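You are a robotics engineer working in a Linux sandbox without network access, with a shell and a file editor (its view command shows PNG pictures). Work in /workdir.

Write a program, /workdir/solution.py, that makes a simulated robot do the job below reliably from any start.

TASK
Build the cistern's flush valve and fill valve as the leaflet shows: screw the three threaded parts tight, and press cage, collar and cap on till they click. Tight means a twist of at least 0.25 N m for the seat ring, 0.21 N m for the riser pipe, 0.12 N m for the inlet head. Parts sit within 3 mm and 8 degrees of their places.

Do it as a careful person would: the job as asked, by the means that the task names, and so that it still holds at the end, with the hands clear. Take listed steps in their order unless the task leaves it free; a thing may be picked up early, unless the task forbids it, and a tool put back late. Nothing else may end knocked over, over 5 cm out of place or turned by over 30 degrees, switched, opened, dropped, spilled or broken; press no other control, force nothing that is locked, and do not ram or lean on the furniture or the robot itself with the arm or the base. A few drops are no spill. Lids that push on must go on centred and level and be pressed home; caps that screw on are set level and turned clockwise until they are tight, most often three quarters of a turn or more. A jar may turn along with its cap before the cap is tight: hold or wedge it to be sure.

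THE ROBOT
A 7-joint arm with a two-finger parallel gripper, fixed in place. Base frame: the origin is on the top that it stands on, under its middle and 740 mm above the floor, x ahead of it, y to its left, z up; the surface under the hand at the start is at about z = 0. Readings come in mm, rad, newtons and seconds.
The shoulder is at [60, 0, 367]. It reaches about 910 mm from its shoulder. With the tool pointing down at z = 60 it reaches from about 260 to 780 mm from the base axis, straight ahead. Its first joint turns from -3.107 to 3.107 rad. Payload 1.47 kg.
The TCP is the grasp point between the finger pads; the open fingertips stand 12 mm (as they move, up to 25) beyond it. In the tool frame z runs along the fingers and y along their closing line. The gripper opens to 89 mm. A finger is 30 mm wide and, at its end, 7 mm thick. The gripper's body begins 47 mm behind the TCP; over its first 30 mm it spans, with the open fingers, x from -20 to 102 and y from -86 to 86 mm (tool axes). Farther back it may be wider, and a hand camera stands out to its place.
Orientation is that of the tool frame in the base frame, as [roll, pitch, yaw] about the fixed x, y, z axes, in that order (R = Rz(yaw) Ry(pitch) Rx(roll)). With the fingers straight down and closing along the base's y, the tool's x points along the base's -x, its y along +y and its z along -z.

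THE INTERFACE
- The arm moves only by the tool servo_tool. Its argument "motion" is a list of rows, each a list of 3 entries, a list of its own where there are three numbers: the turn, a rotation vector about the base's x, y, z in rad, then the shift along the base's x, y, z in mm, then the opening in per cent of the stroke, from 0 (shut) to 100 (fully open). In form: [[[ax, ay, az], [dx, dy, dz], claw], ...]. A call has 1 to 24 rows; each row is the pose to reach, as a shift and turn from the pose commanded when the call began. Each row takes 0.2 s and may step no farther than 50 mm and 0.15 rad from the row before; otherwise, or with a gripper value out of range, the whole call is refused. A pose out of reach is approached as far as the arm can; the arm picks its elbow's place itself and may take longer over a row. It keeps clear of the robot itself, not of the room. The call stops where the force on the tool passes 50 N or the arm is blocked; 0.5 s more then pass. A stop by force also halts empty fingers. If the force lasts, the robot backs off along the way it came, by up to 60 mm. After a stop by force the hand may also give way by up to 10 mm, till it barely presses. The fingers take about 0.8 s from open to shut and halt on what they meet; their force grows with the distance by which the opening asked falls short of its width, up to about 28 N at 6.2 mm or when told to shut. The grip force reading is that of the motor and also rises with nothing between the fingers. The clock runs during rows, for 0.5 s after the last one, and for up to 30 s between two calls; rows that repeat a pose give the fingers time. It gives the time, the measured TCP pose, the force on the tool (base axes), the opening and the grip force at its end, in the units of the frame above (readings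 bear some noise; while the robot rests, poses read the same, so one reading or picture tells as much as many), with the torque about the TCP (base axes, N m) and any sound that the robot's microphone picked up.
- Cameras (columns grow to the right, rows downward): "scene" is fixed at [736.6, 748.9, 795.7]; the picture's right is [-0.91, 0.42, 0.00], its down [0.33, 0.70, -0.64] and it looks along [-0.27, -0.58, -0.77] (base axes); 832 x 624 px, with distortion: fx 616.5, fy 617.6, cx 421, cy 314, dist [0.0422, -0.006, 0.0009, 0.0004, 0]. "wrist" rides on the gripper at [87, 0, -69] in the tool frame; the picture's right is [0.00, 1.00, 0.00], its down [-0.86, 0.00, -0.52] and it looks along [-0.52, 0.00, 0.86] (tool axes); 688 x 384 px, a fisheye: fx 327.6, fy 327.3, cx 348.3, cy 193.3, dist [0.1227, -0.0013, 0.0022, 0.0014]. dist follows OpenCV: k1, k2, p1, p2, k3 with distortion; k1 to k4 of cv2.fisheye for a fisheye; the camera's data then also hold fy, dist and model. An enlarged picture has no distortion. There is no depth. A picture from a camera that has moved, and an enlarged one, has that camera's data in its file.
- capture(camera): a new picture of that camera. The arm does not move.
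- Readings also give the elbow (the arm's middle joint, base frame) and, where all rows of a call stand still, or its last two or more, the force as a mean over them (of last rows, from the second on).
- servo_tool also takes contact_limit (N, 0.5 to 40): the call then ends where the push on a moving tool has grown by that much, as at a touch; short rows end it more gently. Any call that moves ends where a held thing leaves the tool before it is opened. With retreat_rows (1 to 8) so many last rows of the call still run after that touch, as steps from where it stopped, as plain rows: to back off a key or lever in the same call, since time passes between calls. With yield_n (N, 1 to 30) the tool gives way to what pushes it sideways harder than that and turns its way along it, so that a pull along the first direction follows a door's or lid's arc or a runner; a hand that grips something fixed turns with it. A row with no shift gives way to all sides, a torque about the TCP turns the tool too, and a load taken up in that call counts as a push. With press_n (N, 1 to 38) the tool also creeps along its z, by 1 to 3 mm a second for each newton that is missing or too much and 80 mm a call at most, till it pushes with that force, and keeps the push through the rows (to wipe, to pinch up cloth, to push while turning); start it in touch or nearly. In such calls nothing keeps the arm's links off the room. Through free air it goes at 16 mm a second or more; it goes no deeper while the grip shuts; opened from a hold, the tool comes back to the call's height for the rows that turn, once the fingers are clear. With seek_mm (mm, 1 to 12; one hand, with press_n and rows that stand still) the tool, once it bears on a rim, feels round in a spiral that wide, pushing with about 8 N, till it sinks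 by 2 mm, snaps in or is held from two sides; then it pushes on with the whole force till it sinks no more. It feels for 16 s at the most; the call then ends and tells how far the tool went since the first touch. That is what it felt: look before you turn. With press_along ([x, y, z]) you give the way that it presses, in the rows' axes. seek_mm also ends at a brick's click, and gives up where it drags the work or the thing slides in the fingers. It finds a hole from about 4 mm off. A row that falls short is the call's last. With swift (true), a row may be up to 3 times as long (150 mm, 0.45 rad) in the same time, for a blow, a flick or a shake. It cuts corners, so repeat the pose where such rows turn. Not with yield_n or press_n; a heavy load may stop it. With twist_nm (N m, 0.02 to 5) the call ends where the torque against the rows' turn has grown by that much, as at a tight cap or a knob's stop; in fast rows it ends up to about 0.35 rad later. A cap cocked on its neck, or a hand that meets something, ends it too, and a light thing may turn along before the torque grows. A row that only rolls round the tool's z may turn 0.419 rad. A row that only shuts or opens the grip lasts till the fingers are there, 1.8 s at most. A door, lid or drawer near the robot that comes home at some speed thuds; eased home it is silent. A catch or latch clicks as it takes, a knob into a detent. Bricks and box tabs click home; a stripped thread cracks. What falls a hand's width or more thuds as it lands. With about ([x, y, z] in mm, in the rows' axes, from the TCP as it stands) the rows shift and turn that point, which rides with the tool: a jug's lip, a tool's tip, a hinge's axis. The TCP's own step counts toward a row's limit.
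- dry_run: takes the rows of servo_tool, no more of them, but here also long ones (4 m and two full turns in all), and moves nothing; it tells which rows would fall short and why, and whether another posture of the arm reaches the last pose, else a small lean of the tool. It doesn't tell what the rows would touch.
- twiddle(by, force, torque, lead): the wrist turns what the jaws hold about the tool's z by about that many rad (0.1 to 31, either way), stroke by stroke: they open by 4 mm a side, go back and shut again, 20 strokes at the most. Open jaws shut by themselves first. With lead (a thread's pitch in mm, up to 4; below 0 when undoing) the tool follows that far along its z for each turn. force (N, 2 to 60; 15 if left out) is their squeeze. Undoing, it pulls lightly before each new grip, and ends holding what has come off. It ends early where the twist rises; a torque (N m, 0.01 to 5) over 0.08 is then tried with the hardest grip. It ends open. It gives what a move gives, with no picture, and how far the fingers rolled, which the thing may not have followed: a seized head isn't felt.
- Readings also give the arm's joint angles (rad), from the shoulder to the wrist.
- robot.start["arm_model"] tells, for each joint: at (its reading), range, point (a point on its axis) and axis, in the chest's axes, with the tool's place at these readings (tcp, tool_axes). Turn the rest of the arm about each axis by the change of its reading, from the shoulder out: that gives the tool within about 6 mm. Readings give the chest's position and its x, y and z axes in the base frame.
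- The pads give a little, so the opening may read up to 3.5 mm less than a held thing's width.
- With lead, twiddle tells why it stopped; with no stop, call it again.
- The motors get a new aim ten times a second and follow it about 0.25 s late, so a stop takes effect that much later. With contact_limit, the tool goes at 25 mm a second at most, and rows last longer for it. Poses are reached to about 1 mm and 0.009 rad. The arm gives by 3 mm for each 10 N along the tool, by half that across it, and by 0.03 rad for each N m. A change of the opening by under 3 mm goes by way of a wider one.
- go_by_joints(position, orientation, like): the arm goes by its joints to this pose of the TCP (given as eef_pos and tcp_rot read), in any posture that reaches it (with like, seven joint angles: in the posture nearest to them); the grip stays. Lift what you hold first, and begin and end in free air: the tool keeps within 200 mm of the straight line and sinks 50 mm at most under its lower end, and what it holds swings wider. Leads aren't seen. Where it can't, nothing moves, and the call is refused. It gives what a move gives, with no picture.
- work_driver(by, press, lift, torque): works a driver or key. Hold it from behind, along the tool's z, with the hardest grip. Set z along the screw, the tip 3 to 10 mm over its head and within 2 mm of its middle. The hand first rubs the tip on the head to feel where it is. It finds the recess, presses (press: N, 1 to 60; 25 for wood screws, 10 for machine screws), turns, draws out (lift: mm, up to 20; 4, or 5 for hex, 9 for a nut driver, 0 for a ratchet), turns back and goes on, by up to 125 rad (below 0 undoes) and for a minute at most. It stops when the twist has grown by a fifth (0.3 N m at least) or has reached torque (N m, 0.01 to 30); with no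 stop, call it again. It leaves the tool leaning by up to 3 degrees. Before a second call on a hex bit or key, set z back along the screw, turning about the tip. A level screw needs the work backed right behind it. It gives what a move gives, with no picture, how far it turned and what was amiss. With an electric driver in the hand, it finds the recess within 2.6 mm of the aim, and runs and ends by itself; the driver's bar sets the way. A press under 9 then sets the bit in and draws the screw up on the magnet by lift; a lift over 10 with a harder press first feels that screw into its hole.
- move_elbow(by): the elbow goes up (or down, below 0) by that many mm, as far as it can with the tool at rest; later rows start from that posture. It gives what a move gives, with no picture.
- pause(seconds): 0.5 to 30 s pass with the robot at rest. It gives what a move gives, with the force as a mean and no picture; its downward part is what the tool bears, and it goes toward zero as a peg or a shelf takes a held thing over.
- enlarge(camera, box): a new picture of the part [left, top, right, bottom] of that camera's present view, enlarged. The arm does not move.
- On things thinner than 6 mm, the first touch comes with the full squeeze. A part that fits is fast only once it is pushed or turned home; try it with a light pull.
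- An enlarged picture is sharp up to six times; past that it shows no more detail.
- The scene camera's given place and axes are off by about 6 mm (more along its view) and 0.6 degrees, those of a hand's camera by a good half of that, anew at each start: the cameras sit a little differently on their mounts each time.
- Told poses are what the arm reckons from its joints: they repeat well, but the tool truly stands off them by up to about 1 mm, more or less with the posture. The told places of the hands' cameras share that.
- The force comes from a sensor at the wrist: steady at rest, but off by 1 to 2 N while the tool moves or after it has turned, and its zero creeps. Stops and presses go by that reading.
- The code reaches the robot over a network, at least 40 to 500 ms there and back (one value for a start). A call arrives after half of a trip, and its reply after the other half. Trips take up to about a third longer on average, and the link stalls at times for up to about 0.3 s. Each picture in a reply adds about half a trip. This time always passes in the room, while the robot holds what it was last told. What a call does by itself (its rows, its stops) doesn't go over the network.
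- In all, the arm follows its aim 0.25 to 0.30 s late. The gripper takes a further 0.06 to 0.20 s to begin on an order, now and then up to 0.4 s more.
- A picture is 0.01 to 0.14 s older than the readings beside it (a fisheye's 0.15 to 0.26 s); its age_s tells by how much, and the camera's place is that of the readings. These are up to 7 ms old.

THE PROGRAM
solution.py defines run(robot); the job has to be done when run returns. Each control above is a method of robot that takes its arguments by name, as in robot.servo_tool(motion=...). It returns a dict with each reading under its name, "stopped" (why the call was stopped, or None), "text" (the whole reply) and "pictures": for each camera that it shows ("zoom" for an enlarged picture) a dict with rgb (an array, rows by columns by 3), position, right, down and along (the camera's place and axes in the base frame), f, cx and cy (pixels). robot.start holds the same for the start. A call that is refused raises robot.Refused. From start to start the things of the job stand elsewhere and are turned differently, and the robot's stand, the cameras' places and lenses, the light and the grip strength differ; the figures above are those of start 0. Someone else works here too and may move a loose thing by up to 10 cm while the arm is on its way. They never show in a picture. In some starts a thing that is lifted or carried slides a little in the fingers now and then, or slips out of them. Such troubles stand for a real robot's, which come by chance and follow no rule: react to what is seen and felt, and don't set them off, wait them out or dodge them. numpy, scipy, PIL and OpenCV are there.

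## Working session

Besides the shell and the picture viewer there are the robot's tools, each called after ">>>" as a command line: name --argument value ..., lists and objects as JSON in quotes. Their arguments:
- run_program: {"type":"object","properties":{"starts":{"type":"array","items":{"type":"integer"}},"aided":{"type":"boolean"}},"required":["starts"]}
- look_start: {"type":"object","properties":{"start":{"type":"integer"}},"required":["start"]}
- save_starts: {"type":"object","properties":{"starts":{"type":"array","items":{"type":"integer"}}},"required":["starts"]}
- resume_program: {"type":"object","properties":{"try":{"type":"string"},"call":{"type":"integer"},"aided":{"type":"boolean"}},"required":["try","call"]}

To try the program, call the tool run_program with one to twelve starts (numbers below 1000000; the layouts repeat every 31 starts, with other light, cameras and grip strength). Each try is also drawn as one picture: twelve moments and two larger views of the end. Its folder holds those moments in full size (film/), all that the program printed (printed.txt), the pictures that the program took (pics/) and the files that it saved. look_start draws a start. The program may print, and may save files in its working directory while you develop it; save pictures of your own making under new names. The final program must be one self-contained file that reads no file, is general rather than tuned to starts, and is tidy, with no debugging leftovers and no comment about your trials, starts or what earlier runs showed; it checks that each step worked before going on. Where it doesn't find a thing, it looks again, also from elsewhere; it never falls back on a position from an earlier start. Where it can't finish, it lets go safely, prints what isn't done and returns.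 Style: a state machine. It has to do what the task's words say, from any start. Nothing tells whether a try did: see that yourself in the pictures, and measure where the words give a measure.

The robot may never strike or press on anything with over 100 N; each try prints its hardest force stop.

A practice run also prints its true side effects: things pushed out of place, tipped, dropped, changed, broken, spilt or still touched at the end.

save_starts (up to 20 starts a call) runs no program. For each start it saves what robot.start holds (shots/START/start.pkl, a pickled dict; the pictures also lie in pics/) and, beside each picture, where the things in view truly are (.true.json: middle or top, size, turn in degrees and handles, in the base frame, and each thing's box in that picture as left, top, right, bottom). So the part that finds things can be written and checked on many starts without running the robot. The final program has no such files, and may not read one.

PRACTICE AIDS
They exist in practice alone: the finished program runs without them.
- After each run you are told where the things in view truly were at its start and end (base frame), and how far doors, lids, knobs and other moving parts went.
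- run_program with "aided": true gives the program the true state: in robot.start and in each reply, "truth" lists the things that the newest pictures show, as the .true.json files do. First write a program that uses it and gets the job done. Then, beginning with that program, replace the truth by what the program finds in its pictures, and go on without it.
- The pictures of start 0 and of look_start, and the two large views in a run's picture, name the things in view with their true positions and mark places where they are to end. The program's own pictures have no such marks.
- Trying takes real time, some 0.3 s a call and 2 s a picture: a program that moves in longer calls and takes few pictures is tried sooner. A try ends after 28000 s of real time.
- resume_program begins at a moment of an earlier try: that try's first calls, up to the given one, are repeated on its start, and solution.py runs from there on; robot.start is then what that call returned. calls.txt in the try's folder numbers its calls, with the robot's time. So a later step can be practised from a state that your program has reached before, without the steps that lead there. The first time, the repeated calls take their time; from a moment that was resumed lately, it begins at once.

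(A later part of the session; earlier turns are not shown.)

View /workdir/runs/047_start223/film.png

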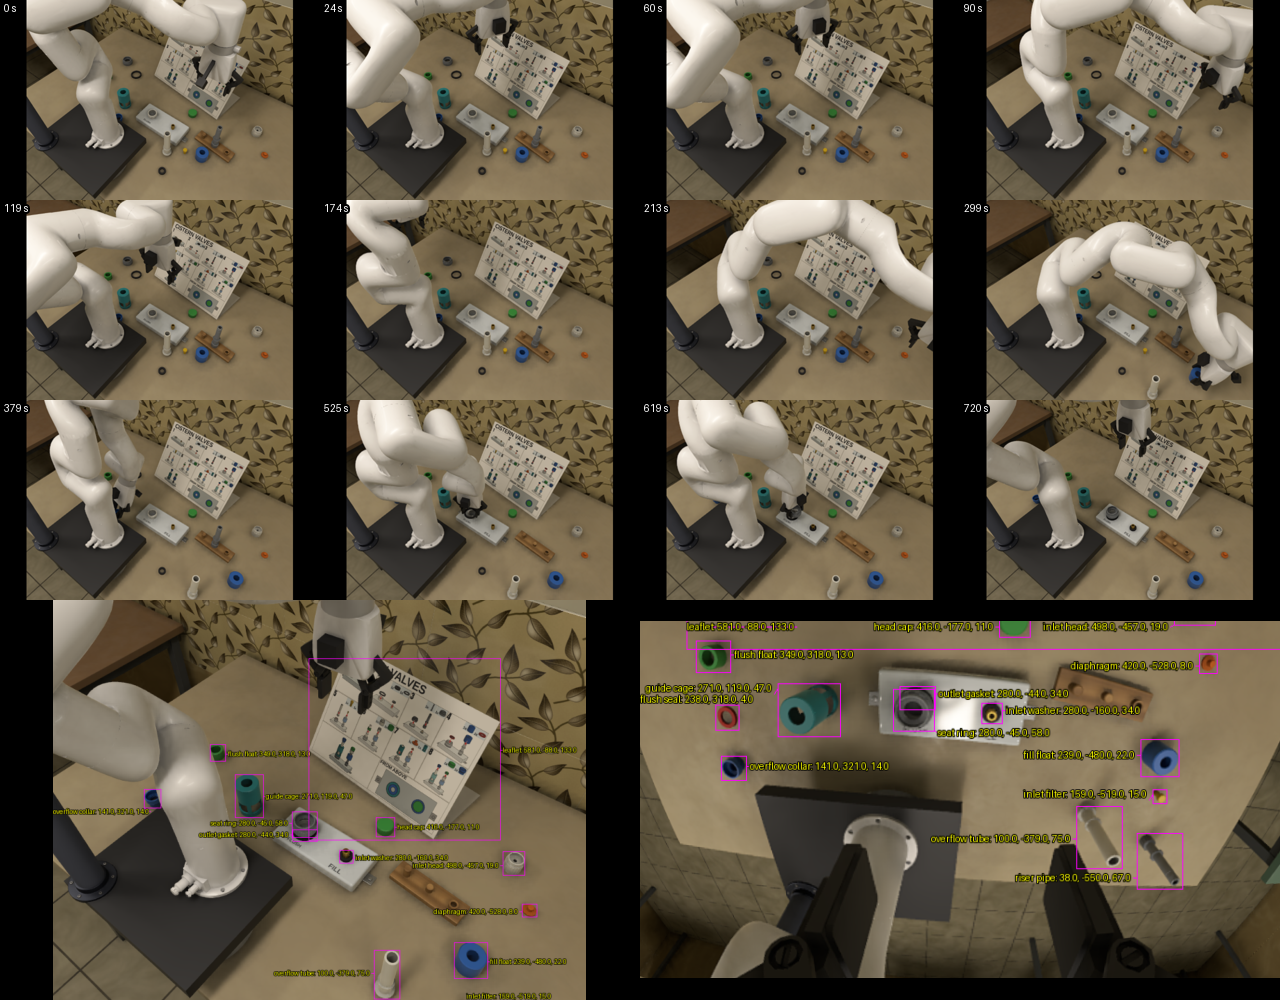

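```bash
cd /workdir; grep -n -i "leaflet" src/*.py; cat src/25_panels.py; cat src/40_room.py
```

```text
src/00_head.py:1:"""Builds a cistern's flush valve and fill valve in the order of the leaflet.
src/60_steps.py:1:# ---------------------------------------------------------------------------------------- the leaflet
src/70_bench.py:14:        self.leaflet, self.peg_block = [], []
src/70_bench.py:33:        known = [*self.loose.values(), *self.mounted.values(), *ROBOT_BODY, *self.leaflet, *self.peg_block,
src/75_lookout.py:5:LEAFLET_SLOPE = turn([np.radians(62), 0.0, 0.0])
src/75_lookout.py:26:    # The base, the leaflet and the cameras
src/75_lookout.py:48:    def spot_leaflet(self):
src/75_lookout.py:50:            return points @ LEAFLET_SLOPE.T + 132 * UP
src/75_lookout.py:57:        note("leaflet", _, middle + 27 * heading(yaw + np.pi / 2), np.degrees(yaw))
src/75_lookout.py:58:        self.bench.leaflet = [Block(middle + 132 * UP, turn(yaw * UP) @ LEAFLET_SLOPE, (216, 158, 10)),
src/75_lookout.py:97:        self.spot_leaflet()
src/75_lookout.py:108:        self.spot_leaflet()
src/75_lookout.py:201:                    and not bench.leaflet[0].hides(point[None] + 45 * UP, view.eye)[0])
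def find_panel(view, colour, inside, outside, centres, yaws):
    """Place and turn of a flat thing: its paint shows at the points inside, and not at those outside."""
    paint = cv2.GaussianBlur(view.paint(colour), (0, 0), 1.5)
    weights = np.concatenate([np.full(len(inside), 1 / len(inside)), np.full(len(outside), -1 / len(outside))])
    pattern = np.vstack([inside, outside])
    best = (-np.inf, None, None)
    for step in (5.0, 1.5, None):
        for yaw in yaws:
            scores = np.nan_to_num(view.sample(paint, centres[:, None] + pattern @ turn(yaw * UP).T), nan=0.4) @ weights
            best = max(best, (scores.max(), centres[scores.argmax()], yaw), key=lambda entry: entry[0])
        if step:
            centres, yaws = best[1] + level_grid(4 * step, step), best[2] + np.arange(-4, 5) * step / 150
    return best


def level_grid(reach, step):
    return np.mgrid[-reach:reach + 0.01:step, -reach:reach + 0.01:step, 0:1].reshape(3, -1).T


def border(half_length, half_width, z=0.0):
    """Points round a level rectangle."""
    run = np.linspace(-0.9, 0.9, 10)
    return np.array([(x * half_length, y * half_width, z)
                     for side in (-1, 1) for t in run for x, y in ((t, side), (side, t))])


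# ---------------------------------------------------------------------------------------- keeping clear

ROBOT_BODY = [Block(np.array([1.0, 42.0, 85.0]), np.eye(3), (138, 174, 17)),
              Block(np.array([60.0, 0.0, 220.0]), np.eye(3), (55, 55, 220)),
              Block(np.array([-103.0, 168.0, 500.0]), np.eye(3), (30, 30, 500))]
ROLLS = np.radians(np.arange(-135, 136, 15))


def roll_cost(roll):
    """Wide rolls bring the last joint near its end, and tempt the wrist to flip."""
    return 2 * np.abs(roll) + 20 * np.maximum(np.abs(roll) - 1.6, 0)


@cache
def hand_balls(width):
    """Balls (x, y, z, radius) that cover the hand, in the tool's axes."""
    half, tip = width / 2, tip_depth(width)
    balls = [(0, 0, -68, 21), (0, 0, -180, 46), (0, 0, -240, 50), (0, 0, -290, 50), (-47, 0, -102, 22),
             (-47, 0, -127, 22), (93, 0, -79, 24), (70, 0, -96, 13), (50, 0, -110, 13)]
    for side in (-1, 1):
        balls += [(x, side * (half + y), tip - 0.5, 0.5) for x in (-14.6, 14.6) for y in (0.5, 6.5)]
        balls += [(x, side * (half + 3.5), tip - z, 3.5) for x in (-11.5, -6, 0, 6, 11.5) for z in (3.5, 10)]
        balls += [(x, side * (half + 7), tip - z, 7) for x in (-9, 0, 9) for z in (18, 28, 40)]
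        balls += [(x, side * (half + y), tip - z, 13) for x in (-7, 7) for y, z in ((24, 60), (35, 76))]
        balls += [(x, side * y, -55, 8) for x in (-14, 14) for y in (26, 40)]
        balls += [(0, side * (half + 13), tip - 44, 13), (0, side * 32, -68, 21), (0, side * 24, -95, 31),
                  (0, side * 15, -130, 40)]
    return np.array(balls, float)


def hand_clearances(poses, width, obstacles, held=None):
    """For each pose, the least gap from hand, forearm and held part to the obstacles."""
    balls = hand_balls(width)
    if held:
        heights = np.linspace(3, held.shape.height - 3, int(held.shape.height / 15) + 2)[:, None]
        skin = held.revolve(held.shape.radius - 3, heights, np.arange(10) * np.pi / 5)
        balls = np.vstack([balls, np.column_stack([skin, np.full(len(skin), 4.0)])])
    centres = np.zeros((len(poses), len(balls) + 7, 3))
    for row, pose in zip(centres, poses):
        bend = np.sqrt(max(325 ** 2 - np.sum((pose.wrist - SHOULDER) ** 2) / 4, 0.0))
        row[:-7] = balls[:, :3] @ pose.rotation.T + pose.position
        row[-7:] = np.linspace(pose.wrist, (pose.wrist + SHOULDER) / 2 + 0.5 * bend * UP, 7)
    gaps = np.full(len(poses), 60.0)
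    for obstacle in obstacles:
        radii = np.append(balls[:, 3], np.full(7, -np.inf if obstacle in ROBOT_BODY else 52.0))
        extent = obstacle.shape.size / 2 if isinstance(obstacle, Thing) else np.linalg.norm(obstacle.half)
        which, ball = np.nonzero(np.linalg.norm(centres - obstacle.middle, axis=2) - radii - extent < gaps[:, None])
        np.minimum.at(gaps, which, obstacle.distance(centres[which, ball]) - radii[ball])
    return gaps


def lowest_of_hand(pose, width):
    balls = hand_balls(width)
    return float((balls[:, :3] @ pose.rotation[2] - balls[:, 3]).min() + pose.position[2])


def sweep(start, goal):
    """Poses from one set of polar values to another, slow at both ends and never beyond reach."""
    change = goal - start
    length = np.linalg.norm([change[0], change[1] * max(start[0], goal[0]), change[2]])
    angle = abs(change[1] + change[3]) + np.hypot(*change[4:]) + abs(change[1]) * np.abs([start[4:], goal[4:]]).max()
    count = max(length / 44, angle / 0.14)
    steps = np.array([0.5, *np.ones(int(count)), 0.5] if count > 0.5 else [1.0])
    poses = []
    for share in np.cumsum(steps) / steps.sum():
        values = start + share * change
        while Pose.from_polar(values).stretch > EASY_REACH + 2 and values[0] > 300:
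            values[0] -= 2
        poses.append(Pose.from_polar(values))
    return poses


def route(start, goal, width, obstacles, zones, held):
    """Up, across and down again, at the least height that clears the obstacles well and passes over the zones."""
    tight = min(10.0, hand_clearances([start, goal], width, obstacles, held).min() - 2)
    first, last = start.polar(), goal.polar()
    best = (-np.inf, None)
    for farthest, height in product((np.inf, 480), np.arange(max(first[2], last[2]), max(first[2], last[2], 440) + 1, 20)):
        corners = [first, first.copy(), last.copy(), last]
        for corner in corners[1:3]:
            corner[0] = min(corner[0] + np.clip(230 - corner[0], 0, 0.4 * (height - corner[2])), farthest)
            corner[2] = height
        up, across, down = (sweep(a, b) if np.abs(a - b).max() > 1e-6 else [] for a, b in zip(corners, corners[1:]))
        poses = up + across + down or [goal]
        gaps = hand_clearances(poses, width, obstacles, held)
        spare = min(gaps.min() - tight, gaps[len(up) + 1:len(up) + len(across) - 2].min(initial=99) - 28,
                    hand_clearances(across[1:-1], width, zones, held).min(initial=99) - 6)
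        if spare > best[0] + 1 or spare >= 0:
            best = spare, poses
        if spare >= 0:
            break
    return [pose for a, b in zip([start] + best[1], best[1]) for pose in straight(a, b, 47, 0.144)]
```

```bash
cd /workdir; cat src/75_lookout.py
```

```text
FAINT_FIT = 0.3
GOOD_FIT = 0.47
SURE_FIT = 0.6
ALL_AXES = np.array([z * UP + np.sqrt(1 - z * z) * heading(2.4 * k) for k, z in enumerate(np.linspace(-0.993, 0.993, 150))])
LEAFLET_SLOPE = turn([np.radians(62), 0.0, 0.0])
SEARCH_PLACES = ((250, 0), (0, -120), (-300, 0), (450, -150), (0, 120), (-550, -150), (250, -300), (-250, -350),
                 (400, 200), (-400, 200))


def is_vivid(shape):
    """Whether the shape's colour can be told in an enlarged picture, which is exposed on its own."""
    return shape.colour not in ("white", "grey")


def by_quality(thing):
    return thing.quality


class Lookout:
    """Finds and measures the things, and tells the bench their places."""

    def __init__(self, bench):
        self.bench, self.arm, self.cameras = bench, bench.arm, Cameras(bench.arm)
        self.sightings, self.mistakes = [], []

    # The base, the leaflet and the cameras

    def spot_base(self, camera):
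        """Looks for the pale base with its two stubs; tells whether it was seen."""
        view, known = self.cameras.wide(camera), self.bench.base
        centres = at_height(known.middle, 0) + level_grid(84, 14) if known else at_height(SHOULDER, 0) + level_grid(700, 14)
        centres = centres[view.shows(view.project(centres))]
        if not len(centres):
            return False
        view.balance = view.table_balance(centres.mean(0) if known else view.meet(view.centre, 0))
        inside = np.vstack([border(106, 44, FLOOR_Z), border(85, 25, FLOOR_Z)])
        score, middle, yaw = find_panel(view, "white", inside, border(135, 75, 20), centres, np.arange(18) * np.pi / 18)
        ways = [[home_in(view, Thing.standing(shape, middle + way * offset * heading(yaw), FLOOR_Z), 20)
                 for shape, offset in STUB_OFFSETS.items()] for way in (1, -1)]
        stubs = max(ways, key=lambda pair: pair[0].quality + pair[1].quality)
        note("base", camera, score, [[s.quality for s in w] for w in ways])
        if score < 0.55 or min(stub.quality for stub in stubs) < 0.12:
            return False
        self.cameras.balances[camera] = view.balance
        self.bench.place_base(stubs)
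        return True

    def spot_leaflet(self):
        def on_sheet(points):
            return points @ LEAFLET_SLOPE.T + 132 * UP

        base = self.bench.base
        _, middle, yaw = find_panel(
            self.cameras.present("scene"), "white", on_sheet(np.vstack([border(203, 141), border(170, 110)])),
            on_sheet(border(218, 156)), at_height(base.middle + 300 * base.axes[:, 1], 0) + level_grid(200, 14),
            bearing(base.axes[:, 0]) + np.arange(-6, 7) / 10)
        note("leaflet", _, middle + 27 * heading(yaw + np.pi / 2), np.degrees(yaw))
        self.bench.leaflet = [Block(middle + 132 * UP, turn(yaw * UP) @ LEAFLET_SLOPE, (216, 158, 10)),
                              Block(middle + 125 * UP + 80 * heading(yaw + np.pi / 2), turn(yaw * UP), (216, 50, 125))]

    def spot_peg_block(self, camera, riser):
        """The riser stands on the middle one of the block's three pegs."""
        foot, known = at_height(riser.middle, 0), self.bench.peg_block
        if known and level_distance(known[0].middle, foot) < 20:
            yaw = bearing(known[0].axes[:, 0])
        else:
            yaw = find_panel(self.cameras.present(camera), "wood", border(76, 18, PEG_BLOCK_Z), border(100, 42, 7),
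                             foot[None], np.arange(36) * np.pi / 36)[2]
            note("peg block", foot, np.degrees(yaw))
        self.bench.peg_block = [Block(foot + 7 * UP, turn(yaw * UP), (87, 28, 7))] + [
            Block(foot + 20 * UP + side * 58 * heading(yaw), turn(yaw * UP), (half, half, 20))
            for side, half in ((-1, 13), (0, 7), (1, 13))]

    def sight_stubs(self, camera):
        sightings = []
        for index, stub in enumerate(self.bench.stubs):
            view = self.cameras.close_up(camera, stub, 14)
            if view:
                screens, doubts = self.arm.fingers(), MOUNT_DOUBTS[camera][:3]
                seen = fit(view, home_in(view, stub, 14, screens, False), doubts, 0.004, screens, view.axes.T)
                note("stub", camera, stub.shape.name, seen.top, seen.quality, view=view, things=[seen])
                if seen.quality > GOOD_FIT:
                    sightings.append((view, index, view.project(seen.middle), np.linalg.norm(seen.middle - view.eye)))
        return sightings

    def calibrate_from(self, point, roll, height, aside):
        """One more look at the stubs, which betters both their places and the hand camera's mount."""
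        bench = self.bench
        bench.travel(bench.outlook(point, height, roll + np.radians([0, -15, 15, -30, 30]), aside))
        if self.sightings or self.spot_base("wrist"):
            self.sightings += self.sight_stubs("wrist")
        if self.sightings:
            bench.place_base(self.cameras.calibrate("wrist", self.sightings, bench.stubs, 20.0))

    def calibrate_from_high(self):
        bench, side = self.bench, np.copysign(1, self.arm.roll)
        self.spot_leaflet()
        from_scene = self.sight_stubs("scene")
        self.sightings = []
        for roll, height, aside in ((2.0, 340, 70), (0.0, 205, 20), (-2.0, 205, 0)):
            self.calibrate_from(bench.base.middle, side * roll, height, aside)
        if min(sum(sighting[1] == index for sighting in self.sightings) for index in (0, 1)) < 2:
            raise Setback("the stubs of the base were not seen well enough")
        self.stand_back()
        if len(from_scene) < 2:
            from_scene = self.sight_stubs_anew_from_scene() or from_scene
        self.cameras.calibrate("scene", from_scene, bench.stubs, 0.01)
        self.spot_leaflet()

    def sight_stubs_anew_from_scene(self):
        stubs = self.bench.stubs
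        sightings = self.sight_stubs("scene") if self.spot_base("scene") else []
        self.bench.place_base(stubs)
        return sightings

    def calibrate_from_near(self):
        side = np.copysign(1, self.arm.roll)
        for stub, roll in zip(self.bench.stubs, (1.3, -1.3)):
            self.calibrate_from(stub.middle, side * roll, 105, 0)

    def stand_back(self):
        """Takes the hand high up, to where it hides least of the work from the scene camera."""
        scene, base, roll = self.cameras.present("scene"), self.bench.base, np.clip(self.arm.roll, -1.5, 1.5)
        work = scene.project(base.middle + np.outer(np.arange(-600, 601, 100), base.axes[:, 0]))
        poses = [Pose.from_polar([280, bearing(base.middle - SHOULDER) + swing, 430, roll, 0, 0])
                 for swing in (0, -0.4, 0.4, -0.8)]
        self.bench.travel(max(poses, key=lambda pose: min(
            np.linalg.norm(work - scene.project(pose.position), axis=1).min(), 170)))

    # The loose parts

    def fit_on_floors(self, view, rough, axes):
        """The best fit of a loose part near a rough place, with its axis near one of these."""
        shape, screens = rough.shape, self.arm.fingers()
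        best = Thing(shape, rough.middle, rough.axis)
        for floor in self.bench.floors_near(rough):
            guesses = [Thing(shape, view.meet(view.project(rough.middle), floor + shape.depth_below_middle(axis)), axis)
                       for axis in axes]
            for guess in sorted((home_in(view, g, 20, screens, is_vivid(shape)) for g in guesses), key=by_quality)[-2:]:
                if abs(guess.axis[2]) == 1:
                    seen = fit(view, guess, (3.0, 3.0, 0.5), 0.002, screens)
                    seen.middle, seen.axis = at_height(seen.middle, guess.middle[2]), guess.axis
                else:
                    seen = fit(view, guess, 3.0, 0.08, screens)
                best = max(best, seen, key=by_quality)
        return best.moved(-best.lowest * UP) if best.lowest < 2 else best

    def measure(self, view, rough):
        """The best fit of a part that stands, or lies about as the rough one does, either way round."""
        shape = rough.shape
        if abs(rough.axis[2]) > np.cos(UPRIGHT):
            return self.fit_on_floors(view, rough, [UP] if shape.reversible else [UP, -UP])
        ends = [rough.axis] if shape.reversible else [rough.axis, rough.axis * [-1, -1, 1]]
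        return self.fit_on_floors(view, rough, [UP] + [turn(k * UP * 3 / max(shape.height, 25)) @ end
                                                       for end in ends for k in range(-2, 3)])

    def measure_askew(self, view, rough):
        """The best fit of a part that may lean on something, with its axis in any direction."""
        def posed(near, axis, reach):
            return home_in(view, Thing(near.shape, near.middle, axis), reach, self.arm.fingers(), is_vivid(near.shape))

        axes = ALL_AXES[ALL_AXES[:, 2] > (-0.1 if rough.shape.reversible else -1)]
        guesses = sorted((posed(rough, axis, 20) for axis in (rough.axis, *axes)), key=by_quality)[-8:]
        for step in (0.14, 0.1, 0.07, 0.035):
            guesses = [max(guess, *(posed(guess, frame_about(guess.axis) @ unit(UP + step * heading(k)), 4) for k in range(6)),
                           key=by_quality) for guess in guesses]
        return max((self.fit_on_floors(view, guess, [guess.axis]) for guess in sorted(guesses, key=by_quality)[-5:]),
                   key=by_quality)

    def identify(self, camera, rough):
        """Looks closely at a likely place; returns the part of that colour which fits best, and notes it if it is sure."""
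        bench, view = self.bench, self.cameras.close_up(camera, rough, 16)
        if not view:
            return None
        alike = [s for s in (*bench.loose, *bench.missing)
                 if s.colour == rough.shape.colour and abs(np.log(s.size / rough.shape.size)) < 0.5]
        fits = [self.measure(view, Thing(shape, rough.middle, rough.axis)) for shape in alike]
        best = max(fits, key=by_quality)
        if best.quality < SURE_FIT and rough.quality > 0.3 and camera == "wrist":
            askew = self.measure_askew(view, rough)
            note("askew", askew.quality, askew.middle, askew.axis, askew.lowest)
            best = askew if askew.quality > max(best.quality, GOOD_FIT) + 0.06 else best
        note("identify", camera, rough.shape.name, rough.quality, [(t.shape.name, t.quality) for t in fits], best.middle, best.axis, view=view, things=[best])
        rivals = [thing.quality for thing in bench.loose.values() if thing.shape is best.shape]
        rivals += [min(thing.quality, SURE_FIT) + 0.08 for thing in self.mistakes
                   if thing.shape is best.shape and level_distance(thing.middle, best.middle) < 15][1:]
        if best.quality > max([GOOD_FIT, *rivals]):
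            bench.loose[best.shape] = best
            if best.shape is RISER and best.lean < UPRIGHT and best.lowest > PEG_BLOCK_Z / 2:
                self.spot_peg_block(camera, best)
        return best

    def look_for(self, camera, view, shape, axes, floor, near=None):
        """Searches a view for one part, anywhere on the table or where it may have been moved from near."""
        bench, before = self.bench, self.bench.loose.get(shape)

        def admit(point):
            return (bench.table.distance(point) < 30 and bench.wall.distance(point) > 15
                    and ROBOT_BODY[0].distance(at_height(point, 85)) > -16
                    and (near is None or level_distance(point, near) < MEDDLING + 50)
                    and not bench.leaflet[0].hides(point[None] + 45 * UP, view.eye)[0])

        def covers(other, pixel):
            spine = view.project(np.linspace(other.foot, other.top, 9))
            return np.linalg.norm(spine - pixel, axis=1).min() < 0.5 * other.shape.radius * view.scale(other.middle)

        others = [t for t in (*bench.loose.values(), *bench.mounted.values())
                  if t.shape is not shape and t.shape.colour == shape.colour]
        found = [t for t in scan(view, shape, axes, floor, admit)
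                 if t.quality > 0.2 and not any(covers(other, view.project(t.middle)) for other in others)]
        for rough in found[:3]:
            if bench.loose.get(shape) is before:
                self.identify(camera, rough)

    def look_round(self, cameras, wanted):
        """Searches for the missing parts, first standing and then fallen; tells whether the wanted ones are known."""
        views = {}
        for fallen, camera in product((False, True), cameras):
            if camera not in views:
                views[camera] = self.cameras.wide(camera)
            for shape in self.bench.missing:
                floor = PEG_BLOCK_Z if shape is RISER and not fallen else 0.0
                self.look_for(camera, views[camera], shape, fallen_axes(shape) if fallen else [UP], floor)
            if all(shape in self.bench.loose for shape in wanted):
                return True
        return False

    def search(self, wanted):
        """Looks with both cameras, from one place after another; tells whether the wanted parts were found."""
        bench = self.bench

        def found_from_over(place, height):
            bench.travel(bench.outlook(place, height, aside=height / 3))
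            return self.look_round(["wrist", "scene"], wanted)

        self.arm.set_claw(STROKE)
        if any(found_from_over(bench.last_seen[shape], 240) for shape in wanted if shape in bench.last_seen):
            return True
        self.stand_back()
        return self.look_round(["scene"], wanted) or any(
            found_from_over(bench.base.middle + bench.base.axes @ [*place, 0], 330) for place in SEARCH_PLACES)

    def refresh(self, point):
        """Sees whether the loose parts round a point are still where they were."""
        bench, view = self.bench, self.cameras.wide("wrist")
        for known in [t for t in bench.loose.values() if level_distance(t.middle, point) < 2.3 * MEDDLING]:
            seen = home_in(view, known, 12, self.arm.fingers()) if view.shows(view.project(known.middle)) else None
            note("refresh", known.shape.name, seen and (seen.quality, seen.middle - known.middle))
            if not seen or seen.quality < 0.35:
                known.quality = min(known.quality, SURE_FIT)
                self.look_for("wrist", view, known.shape, [known.axis], known.lowest, known.middle)
            elif unit(view.eye - known.middle)[2] > 0.4:
                known.middle = seen.middle

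    def inspect(self, shape):
        """Measures a loose part under the hand, and its neighbours; forgets the part if it has gone.
        The hand casts a shadow, so a faint fit will do where it agrees with what was seen before."""
        bench = self.bench
        self.refresh(bench.loose[shape].middle)
        known = bench.loose.pop(shape)
        bench.last_seen[shape] = known.middle
        seen = self.identify("wrist", known)
        if seen and seen.shape is shape and seen.quality > FAINT_FIT and np.linalg.norm(seen.top - known.top) < 4:
            bench.loose[shape] = seen
        if shape not in bench.loose:
            self.mistakes.append(known)
            raise Setback(f"the {shape.name} is not where it was")

    # The part in the hand and the parts on the valves

    def likeliest_fit(self, view, expected, others, shift_doubt, lean_doubt, screens, axes=np.eye(3)):
        """Fits a thing from where it is expected, and from those other guesses that suit the picture best."""
        best = fit(view, expected, shift_doubt, lean_doubt, screens, axes)
        if best.quality < 0.8:
            ranked = sorted(others, key=lambda guess: -home_in(view, guess, 1, screens, False).quality)
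            rival = max((fit(view, guess, shift_doubt, lean_doubt, screens, axes) for guess in ranked[:5]), key=by_quality)
            if rival.quality > best.quality + 0.04:
                return rival
        return best

    def measure_held(self):
        """Measures the part in the fingers, where it may have slid or tipped; tells whether it was seen."""
        arm = self.arm
        view = self.cameras.close_up("wrist", arm.pose.to_world(arm.held), 12)
        if not view:
            return False
        pose, pads = arm.pose, (tip_depth(arm.opening) - 8) * UP
        slid = [pose.to_world(arm.held.moved([x, 0, z]).pivoted(turn([0, pitch, 0]), pads))
                for x, z, pitch in product(range(-6, 7, 3), range(-6, 13, 3), (0, -0.06, 0.06, -0.14, 0.14, -0.3, 0.3))]
        seen = pose.to_tool(self.likeliest_fit(view, pose.to_world(arm.held), slid, (2.5, 0.5, 2.5), (0.004, 0.05, 0.004),
                                               arm.fingers(), pose.rotation))
        note("in hand", seen.middle, seen.axis, "moved", seen.middle - arm.held.middle, seen.quality, view=view, things=[pose.to_world(seen)])
        if seen.quality > 0.4:
            arm.held = seen
        return seen.quality > 0.4

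    def measure_guide(self, guide):
        """Where the hand camera sees the top of a mounted thing from here."""
        arm, view = self.arm, self.cameras.close_up("wrist", guide, 6)
        if not view:
            return guide.top
        screens = [*arm.fingers(), arm.pose.to_world(arm.held), *(t for t in self.bench.mounted.values() if t is not guide)]
        seen = fit(view, guide, (1, 1, 0.5), 0.02 if guide.shape is TUBE else 0.004, screens)
        note("guide", seen.top - guide.top, seen.axis, seen.quality, view=view, things=[seen], screens=screens)
        return seen.top if seen.quality > GOOD_FIT else guide.top

    def measure_mounted(self, expected):
        """Looks at a part that has been put on its valve; None if it is not seen there."""
        view = self.cameras.close_up("wrist", expected, 12)
        if not view:
            return None
        step, mounted = STEP_OF[expected.shape], self.bench.mounted
        screens = self.arm.fingers() + [t for t in self.bench.valve(step.stub) if t.shape is not step.part]
        axes = [UP] + [unit(UP + 7 / step.part.height ** 1.5 * heading(k * np.pi / 3)) for k in range(6)]
        stuck = [Thing(step.part, at_height(expected.middle, z + step.part.height / 2), axis)
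                 for z in np.arange(step.rest, mounted[step.guide].top[2] + 6, 3) for axis in axes]
        seen = self.likeliest_fit(view, expected, stuck, (1, 1, 3), 0.04, screens)
        coloured = home_in(view, seen, 1, screens, is_vivid(step.part)).quality
        note("mounted", seen.foot - at_height(mounted[step.stub].middle, step.rest), seen.axis, seen.quality, coloured, view=view, things=[seen], screens=screens)
        return seen if seen.quality > GOOD_FIT and coloured > 0.1 else None
```

```bash
cd /workdir; for d in runs/04[37]_* runs/04[0-2]_*; do echo -n "$d: "; grep " leaflet " $d/trace.txt | tail -1 | tr -d '\n'; grep " leaflet " $d/trace.txt | head -1; done 2>/dev/null | cut -c1-170; sed -n 1,135p src/70_bench.py
```

```text
runs/043_start188:   30.6 leaflet 0.78 [680.38 -144.14 0] -123.77    0.0 leaflet 0.80 [691.41 -141.43 0] -123.08 
runs/043_start192:   72.3 leaflet 0.77 [587.8 -86.3 0] -97.49   46.7 leaflet 0.81 [591.32 -92.13 0] -97.39 
runs/043_start193:   23.5 leaflet 0.81 [682.06 -35.81 0] -126.61    0.0 leaflet 0.78 [681.56 -50.92 0] -126.10 
runs/043_start195:   32.3 leaflet 0.67 [719.3 -117.19 0] -136.38    0.0 leaflet 0.63 [724.8 -129.82 0] -136.51 
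runs/043_start199:   29.3 leaflet 0.66 [606.95 -189.12 0] -132.18    0.0 leaflet 0.57 [602.21 -203.84 0] -133.87 
runs/043_start201:   30.1 leaflet 0.81 [739.55 -138.42 0] -132.50    0.0 leaflet 0.81 [740.19 -138.05 0] -132.35 
runs/043_start204:   27.6 leaflet 0.81 [253.24 629.53 0] -2.49    0.0 leaflet 0.86 [255.07 602.88 0] -2.51 
runs/043_start208:   25.5 leaflet 0.75 [584.45 -207.72 0] -133.20    0.0 leaflet 0.64 [580.73 -221.33 0] -133.78 
runs/043_start209:   29.3 leaflet 0.85 [716.05 -181.74 0] -135.04    0.0 leaflet 0.84 [704.67 -177.34 0] -135.32 
runs/043_start210:   22.7 leaflet 0.69 [705.25 -76.7 0] -130.41    0.0 leaflet 0.71 [696.1 -65.17 0] -130.97 
runs/043_start214:   26.5 leaflet 0.78 [397.24 -604.73 0] -178.06    0.0 leaflet 0.78 [399.42 -606.57 0] -177.87 
runs/043_start215:   30.7 leaflet 0.65 [726.66 -124.71 0] -132.69    0.0 leaflet 0.64 [723.28 -118.9 0] -133.14 
runs/047_start217:   31.9 leaflet 0.80 [784.9 -96.39 0] -133.42    0.0 leaflet 0.67 [786.87 -115.37 0] -136.36 
runs/047_start223:   23.5 leaflet 0.15 [394.22 -98.09 0] -128.31    0.0 leaflet 0.20 [797.92 -33.29 0] -90.71 
runs/047_start224:   30.8 leaflet 0.70 [682.64 -37.66 0] -126.63    0.0 leaflet 0.74 [654.56 -26.5 0] -126.89 
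runs/047_start226:   34.4 leaflet 0.78 [720.64 -117.39 0] -135.92    0.0 leaflet 0.81 [722.36 -103.15 0] -136.06 
runs/047_start229:   27.4 leaflet 0.69 [737.19 -85.73 0] -135.25    0.0 leaflet 0.74 [753.06 -82.56 0] -134.62 
runs/047_start232:   29.5 leaflet 0.71 [731.23 -170.5 0] -134.28    0.0 leaflet 0.57 [725.4 -177.59 0] -135.15 
runs/047_start235:   29.4 leaflet 0.61 [256.27 629.82 0] -2.78    0.0 leaflet 0.65 [269.97 619.72 0] -3.50 
runs/047_start238:   25.8 leaflet 0.84 [636.25 -178.35 0] -135.52    0.0 leaflet 0.73 [641.8 -200.21 0] -135.75 
runs/047_start241:   28.8 leaflet 0.85 [709.89 -88.92 0] -131.44    0.0 leaflet 0.89 [705.04 -76.3 0] -131.27 
runs/047_start243:   25.0 leaflet 0.80 [710.73 -183.37 0] -136.81    0.0 leaflet 0.73 [712.55 -205.64 0] -137.63 
runs/047_start245:   33.5 leaflet 0.79 [402.65 -600.93 0] -176.92    0.0 leaflet 0.83 [394.67 -595.88 0] -177.10 
runs/047_start247:   35.2 leaflet 0.70 [314.79 -626.06 0] -184.14    0.0 leaflet 0.75 [322.29 -616.13 0] -183.14 
runs/040_start179: runs/041_start162: runs/042_start162: 
# ---------------------------------------------------------------------------------------- what is where

MEDDLING = 100.0
ANY_TALL_PART = Block(np.array([0.0, 0.0, 75.0]), np.eye(3), (1200, 1200, 75))


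class Bench:
    """Remembers the places of the things, and takes the hand safely among them."""

    def __init__(self, arm):
        self.arm = arm
        self.loose, self.mounted, self.last_seen = {}, {}, {}
        self.base = self.table = self.wall = None
        self.leaflet, self.peg_block = [], []

    @property
    def missing(self):
        held = self.arm.held and self.arm.held.shape
        return [s for s in PARTS if s not in self.loose and s not in self.mounted and s is not held]

    @property
    def stubs(self):
        return [self.mounted[shape] for shape in STUB_OFFSETS]

    def valve(self, stub):
        """The stub and the parts on it."""
        return [t for s, t in self.mounted.items() if s is stub or s in STEP_OF and STEP_OF[s].stub is stub]

    def top_of(self, stub):
        return max(thing.highest for thing in self.valve(stub))

    def obstacles(self, but=()):
        known = [*self.loose.values(), *self.mounted.values(), *ROBOT_BODY, *self.leaflet, *self.peg_block,
                 self.base, self.wall]
        return [obstacle for obstacle in known if obstacle and obstacle not in but]

    def home_of(self, step):
        return Thing.standing(step.part, self.mounted[step.stub].middle, step.rest)

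    def to_come(self, before=None):
        """The parts that are yet to be mounted, before a given one or at all, as they will then sit."""
        return [self.home_of(STEP_OF[s]) for s in PARTS[:before and PARTS.index(before)] if s not in self.mounted]

    def is_awkward(self, thing):
        """Whether a part is in the way of the work, or cannot be taken from above when its turn has come."""
        if thing.shape is not RISER and thing.highest > TALL and any(
                level_distance(thing.middle, stub.middle) < ELBOW_ROOM for stub in self.stubs):
            return True
        gone = [self.loose.get(shape) for shape in PARTS[:PARTS.index(thing.shape) + 1]]
        return not is_handy(thing, self.obstacles(gone) + self.to_come(thing.shape))

    def zones(self):
        """The room that loose things would take up if someone had moved them."""
        zones = [Block(at_height(t.middle, t.highest / 2), np.eye(3), (MEDDLING + 30, MEDDLING + 30, t.highest / 2))
                 for t in self.loose.values()]
        return zones + [ANY_TALL_PART] * any(shape.height > TALL for shape in self.missing)

    def place_base(self, stubs):
        """The base is fixed in the middle of the table, which stands against a wall."""
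        self.mounted.update({stub.shape: stub for stub in stubs})
        along = unit(at_height(stubs[1].middle - stubs[0].middle, 0))
        middle = at_height(stubs[0].middle - STUB_OFFSETS[OUTLET] * along, FLOOR_Z / 2)
        axes = turn(bearing(along) * UP)
        self.base = Block(middle, axes, (115, 53, FLOOR_Z / 2))
        self.table = Block(middle + 35 * axes[:, 1], axes, (700, 425, 500))
        self.wall = Block(middle + 955 * axes[:, 1], axes, (1500, 500, 1500))

    def floors_near(self, thing):
        """The heights of the surfaces on which a part near this place may rest."""
        if thing.shape is RISER and thing.lean < UPRIGHT:
            return [PEG_BLOCK_Z, 0.0]
        blocks = [block.highest for block in (self.base, *self.peg_block[:1]) if block.distance(thing.middle) < 45]
        valves = [self.top_of(stub.shape) for stub in self.stubs if level_distance(stub.middle, thing.middle) < 25]
        return [0.0] + blocks + valves

    def free_spots(self):
        """Places in easy reach, well away from the valves and from the table's edges."""
        return np.array([spot for spot in at_height(SHOULDER, 0) + level_grid(620, 20)
                         if 280 < level_distance(spot, SHOULDER) < 620 and bearing(spot - SHOULDER) < LEFTMOST - 0.2
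                         and self.table.distance(spot) < -140
                         and min(level_distance(spot, stub.middle) for stub in self.stubs) > ELBOW_ROOM + 15])

    def route_to(self, goal):
        arm = self.arm
        width = max(arm.opening, arm.claw * STROKE / 100)
        return route(arm.aim, goal, width, self.obstacles(), self.zones(), arm.held)

    def travel(self, goal):
        """Goes to a pose; first mends the arm's posture where it has become twisted."""
        arm = self.arm
        if arm.forearm_twist > 0.6 and not arm.twisted:
            arm.raise_elbow()
        way = self.route_to(goal)
        if arm.twisted or len(way) > 5 and not arm.can_reach(way):
            note("straighten", arm.reply["joint angles"], arm.aim.polar(), goal.polar())
            self.untwist()
            way = self.route_to(goal)
        arm.glide(way)

    def untwist(self):
        """Changes the posture, high over the table; an arm that is caught on the robot's body first steps aside."""
        arm = self.arm
        for swing in (0, -0.5, 1.0):
            distance, azimuth, z, roll, *_ = arm.aim.polar()
            arm.follow(self.route_to(Pose.from_polar([np.clip(distance, 300, 520), azimuth, max(z, 390), roll, 0, 0])))
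            if arm.aim.position[2] > 330:
                if not arm.straighten():
                    self.unwind()
                return
            arm.follow(self.route_to(self.outlook(SHOULDER + 480 * heading(azimuth + swing), max(z, 120), [0])))

    def unwind(self):
        """Leads a flipped wrist back, on a way that is clear."""
        arm = self.arm
        for way in map(arm.unwinding, (0, -0.8, 0.8)):
            if arm.twisted and hand_clearances(way, arm.opening, [*self.obstacles(), ANY_TALL_PART], arm.held).min() > 25:
                arm.glide(way)

    def outlook(self, point, height, rolls=ROLLS, aside=0.0):
        """A free pose, at this height or over it, with the point under the hand or so far from the camera's side."""
        azimuth, obstacles = bearing(point - SHOULDER), self.obstacles()
        screens = [o for o in obstacles if 10 < o.distance(point) < 200 and o.highest > point[2] + 20]
        poses, costs = [], []
        for lift, roll in product((0, 60, 120), rolls):
            wish = at_height(point + aside * heading(azimuth + roll), height + lift)
            values = Pose(wish, facing(azimuth + roll)).polar()
            values[:4] = np.clip(values[:4], [228, -np.pi, 0, ROLLS[0]], [610, LEFTMOST, np.inf, ROLLS[-1]])
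            poses.append(Pose.from_polar(values))
            off = np.abs((poses[-1].position - wish) @ poses[-1].rotation)
            eye = poses[-1].position + poses[-1].rotation @ HAND_CAMERA
            hidden = any(screen.hides(point + level_grid(8, 8), eye).any() for screen in screens)
            costs.append(2 * off[0] + 0.7 * off[1] + lift + 15 * abs(values[3] - self.arm.roll) + 200 * hidden)
        return poses[np.argmin(costs - 20 * np.minimum(hand_clearances(poses, STROKE, obstacles), 30))]
```

```bash
cd /workdir; ls runs/047_start223/pics | head -20; cat dev/lib.py; sed -n 1,135p src/80_job.py
```

```text
000_scene.json
000_scene.png
000_wrist.json
000_wrist.png
001_scene.json
001_scene.png
002_wrist.json
002_wrist.png
003_zoom.json
003_zoom.png
004_zoom.json
004_zoom.png
009_wrist.json
009_wrist.png
010_zoom.json
010_zoom.png
011_zoom.json
011_zoom.png
016_zoom.json
016_zoom.png
import sys,json,pickle,time,glob,os
os.environ['OPENBLAS_NUM_THREADS']='1'
sys.path.insert(0,'/workdir/dev')
for _f in sorted(glob.glob('/workdir/src/*.py')): exec(compile(open(_f).read(),_f,'exec'))
from mont import mont
from PIL import Image
np.set_printoptions(suppress=True,precision=3,linewidth=170)
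def shot(s):
    st=pickle.load(open(f'/workdir/shots/{s}/start.pkl','rb')); T={}
    for c in('scene','wrist'): T.update({t['name']:t for t in json.load(open(f'/workdir/shots/{s}/pics/000_{c}.true.json'))['things']})
    return st,T
def loadpic(path):
    p=json.load(open(path[:-4]+'.json')); p={k:(np.array(v) if isinstance(v,list) else v) for k,v in p.items()}; p['rgb']=np.array(Image.open(path).convert('RGB')); return p
def draw(v,things,screens=()):
    im=np.clip(v.rgb,0,255).astype(np.uint8).copy()
    for t in things:
        for u in v.outline(t,1.0,screens)[1]: cv2.circle(im,tuple(int(x) for x in np.round(u*16)),14,(255,0,255),-1,cv2.LINE_AA,4)
    return Image.fromarray(im)
def rectify(v,c,z,half,res):
    g=np.arange(-half,half,res); P=np.stack(np.meshgrid(g+c[0],-g+c[1],[z]),-1)[:,:,0]
    return cv2.remap(v.rgb,v.project(P).astype(np.float32),None,cv2.INTER_LINEAR)
def note(*a,**k): pass
def load_state(run,call,state=None):
    src=open('/workdir/dev/devnote.py').read(); g=globals()
    exec(src[src.index('def _named'):src.index('def _save')],g)
    d=sorted(glob.glob(f'/workdir/runs/{run}*'))[0]; f=open(d+'/states.pkl','rb'); best=None
    while True:
        try: e=pickle.load(f)
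        except EOFError: break
        if e[0]==call and (best is None or e[1]==state): best=e
    class R:
        start=dict(eef_pos=[500,0,300],tcp_rot=[3.14,0,0],opening=88,**{'joint angles':[0]*7}); Refused=KeyError
    job=Job(R); data=_dec(best[2],_named())
    data['cameras']['latest']={c:(dict(p,rgb=np.zeros(p['rgb'],np.uint8)),pose) for c,(p,pose) in data['cameras']['latest'].items()}
    for n,o in _owners(job).items(): vars(o).update(data[n])
    return job
def replay(run,state_call,pic_call,camera='wrist'):
    import re
    J=load_state(run,state_call); d=sorted(glob.glob(f'/workdir/runs/{run}*'))[0]
    for l in open(d+'/log.txt'):
        if int(l.split()[0])>pic_call: break
        if 'eef_pos' in l:
            J.arm.reply={k:json.loads(re.search(k+r': ([^|]*)',l).group(1)) for k in ('eef_pos','tcp_rot','opening','joint angles')}
    v=J.lookout.cameras.view(camera,loadpic(sorted(glob.glob(f'{d}/pics/*.png'),key=lambda f:int(f.split('/')[-1].split('_')[0]))[2+[int(l.split()[0]) for l in open(d+'/log.txt') if l.split()[1] in('enlarge','capture')].index(pic_call)]))
    if J.bench.base: J.bench.place_base(J.bench.stubs)
    return J,v
# ---------------------------------------------------------------------------------------- the job

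class State(Enum):
    FIND_BASE = auto()
    SURVEY = auto()
    DECIDE = auto()
    SEARCH = auto()
    MAKE_ROOM = auto()
    PICK = auto()
    SET_DOWN = auto()
    MOUNT = auto()
    SCREW = auto()
    TAKE_OFF = auto()
    PRESS = auto()
    CHECK = auto()
    RECOVER = auto()
    GIVE_UP = auto()
    FINISH = auto()
    END = auto()


MOST_VISITS = 40
MOST_SETBACKS = 12
MOST_FETCHES = 5
PRESS_STEPS = (0, 3, 8, 14)
WIGGLES = (1.1, 1.5, 2.2)


class Job:
    """The state machine: each state is the method of the same name, and returns the next state."""

    def __init__(self, robot):
        self.arm = Arm(robot)
        self.bench = Bench(self.arm)
        self.lookout = Lookout(self.bench)
        self.steps = list(STEPS)
        self.calibrated = self.surveyed = self.tight = False
        self.target = None
        self.visits, self.fetches = Counter(), Counter()
        self.failed_grips = []

    @property
    def step(self):
        return self.steps[0]

    def run(self, state=State.DECIDE):
        while state is not State.END:
            self.visits[state] += 1
            note("=====", state.name, self.steps and self.step.part.name, self.target and self.target.name, job=self, state=state)
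            try:
                if self.visits[state] > MOST_VISITS:
                    raise Setback("no headway is being made")
                state = getattr(self, state.name.lower())()
            except Exception as trouble:
                note("trouble", trouble=trouble)
                print(f"Setback: {trouble}.")
                state = self.after_setback(state)
        for step in self.steps:
            print(f"Not done: the {step.part.name}.")
        if not self.steps:
            print("Both valves are built.")

    def after_setback(self, state):
        if self.visits[State.GIVE_UP]:
            return State.FINISH if state is State.GIVE_UP else State.END
        return State.RECOVER if self.visits[State.RECOVER] < MOST_SETBACKS else State.GIVE_UP

    # Getting to know the table

    def find_base(self):
        self.bench.base = None
        if not (self.lookout.spot_base("scene") or self.lookout.spot_base("wrist")):
            swing = 0.5 * (-1) ** self.visits[State.FIND_BASE] * (self.visits[State.FIND_BASE] // 2 % 3)
            self.bench.travel(Pose.from_polar([380, swing, 430, 1.5, 0, 0]))
            raise Setback("the base was not seen")
        self.lookout.calibrate_from_high()
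        self.calibrated = True
        return State.DECIDE

    def survey(self):
        self.lookout.search(PARTS)
        self.lookout.calibrate_from_near()
        self.surveyed = True
        return State.DECIDE

    def search(self):
        if not self.lookout.search([self.target]):
            if self.visits[State.RECOVER] > 3:
                print(f"The {self.target.name} is nowhere to be seen.")
                return State.GIVE_UP
            raise Setback(f"the {self.target.name} was not found")
        return State.DECIDE

    def decide(self):
        held = self.arm.held
        if not self.surveyed:
            return State.SURVEY if self.calibrated else State.FIND_BASE
        if not self.steps:
            return State.FINISH
        if held:
            ready = held.shape is self.step.part and held.lean > np.pi - UPRIGHT and self.arm.opening < self.step.width + 4
            return State.MOUNT if ready else State.SET_DOWN
        if self.step.part in self.bench.mounted:
            return State.CHECK
        self.target = self.lost_part() or self.awkward_part() or self.step.part
        self.fetches[self.target] += 1
        return State.PICK if self.target in self.bench.loose else State.SEARCH

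    def lost_part(self):
        bench = self.bench
        return next((shape for shape in bench.missing if shape in bench.last_seen and self.fetches[shape] < MOST_FETCHES), None)

    def awkward_part(self):
        """A part that should first be stood elsewhere, while the valves are still low; or None."""
        bench = self.bench
        grips = {shape: best_grip(thing, bench.obstacles([thing])) for shape, thing in bench.loose.items()
                 if self.fetches[shape] < MOST_FETCHES and bench.is_awkward(thing)}
        return min(grips, key=lambda shape: grips[shape].cost if grips[shape] else np.inf, default=None)

    # Taking and putting down

    def plan_grip(self, earlier=None):
        """The best grip on the target that the arm can reach, or None."""
        def bias(grip):
            return 25 * sum(map(grip.resembles, self.failed_grips)) - 8 * bool(earlier and grip.resembles(earlier))

        thing = self.bench.loose[self.target]
        for _ in range(20):
            grip = best_grip(thing, self.bench.obstacles([thing]), bias)
            note("grip", grip and (grip.pose.polar(), np.arcsin(grip.pose.rotation[2, 0]), grip.pose.to_tool(thing).middle[0], grip.slants_in, grip.gap([o for o in self.bench.obstacles([thing]) if o.highest > thing.lowest + 3]), grip.opening, grip.cost))
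            if not grip or self.arm.twisted or self.arm.can_reach(self.bench.route_to(grip.hover) + [grip.pose]):
                return grip
            self.failed_grips += [grip] * 8
        return None
```

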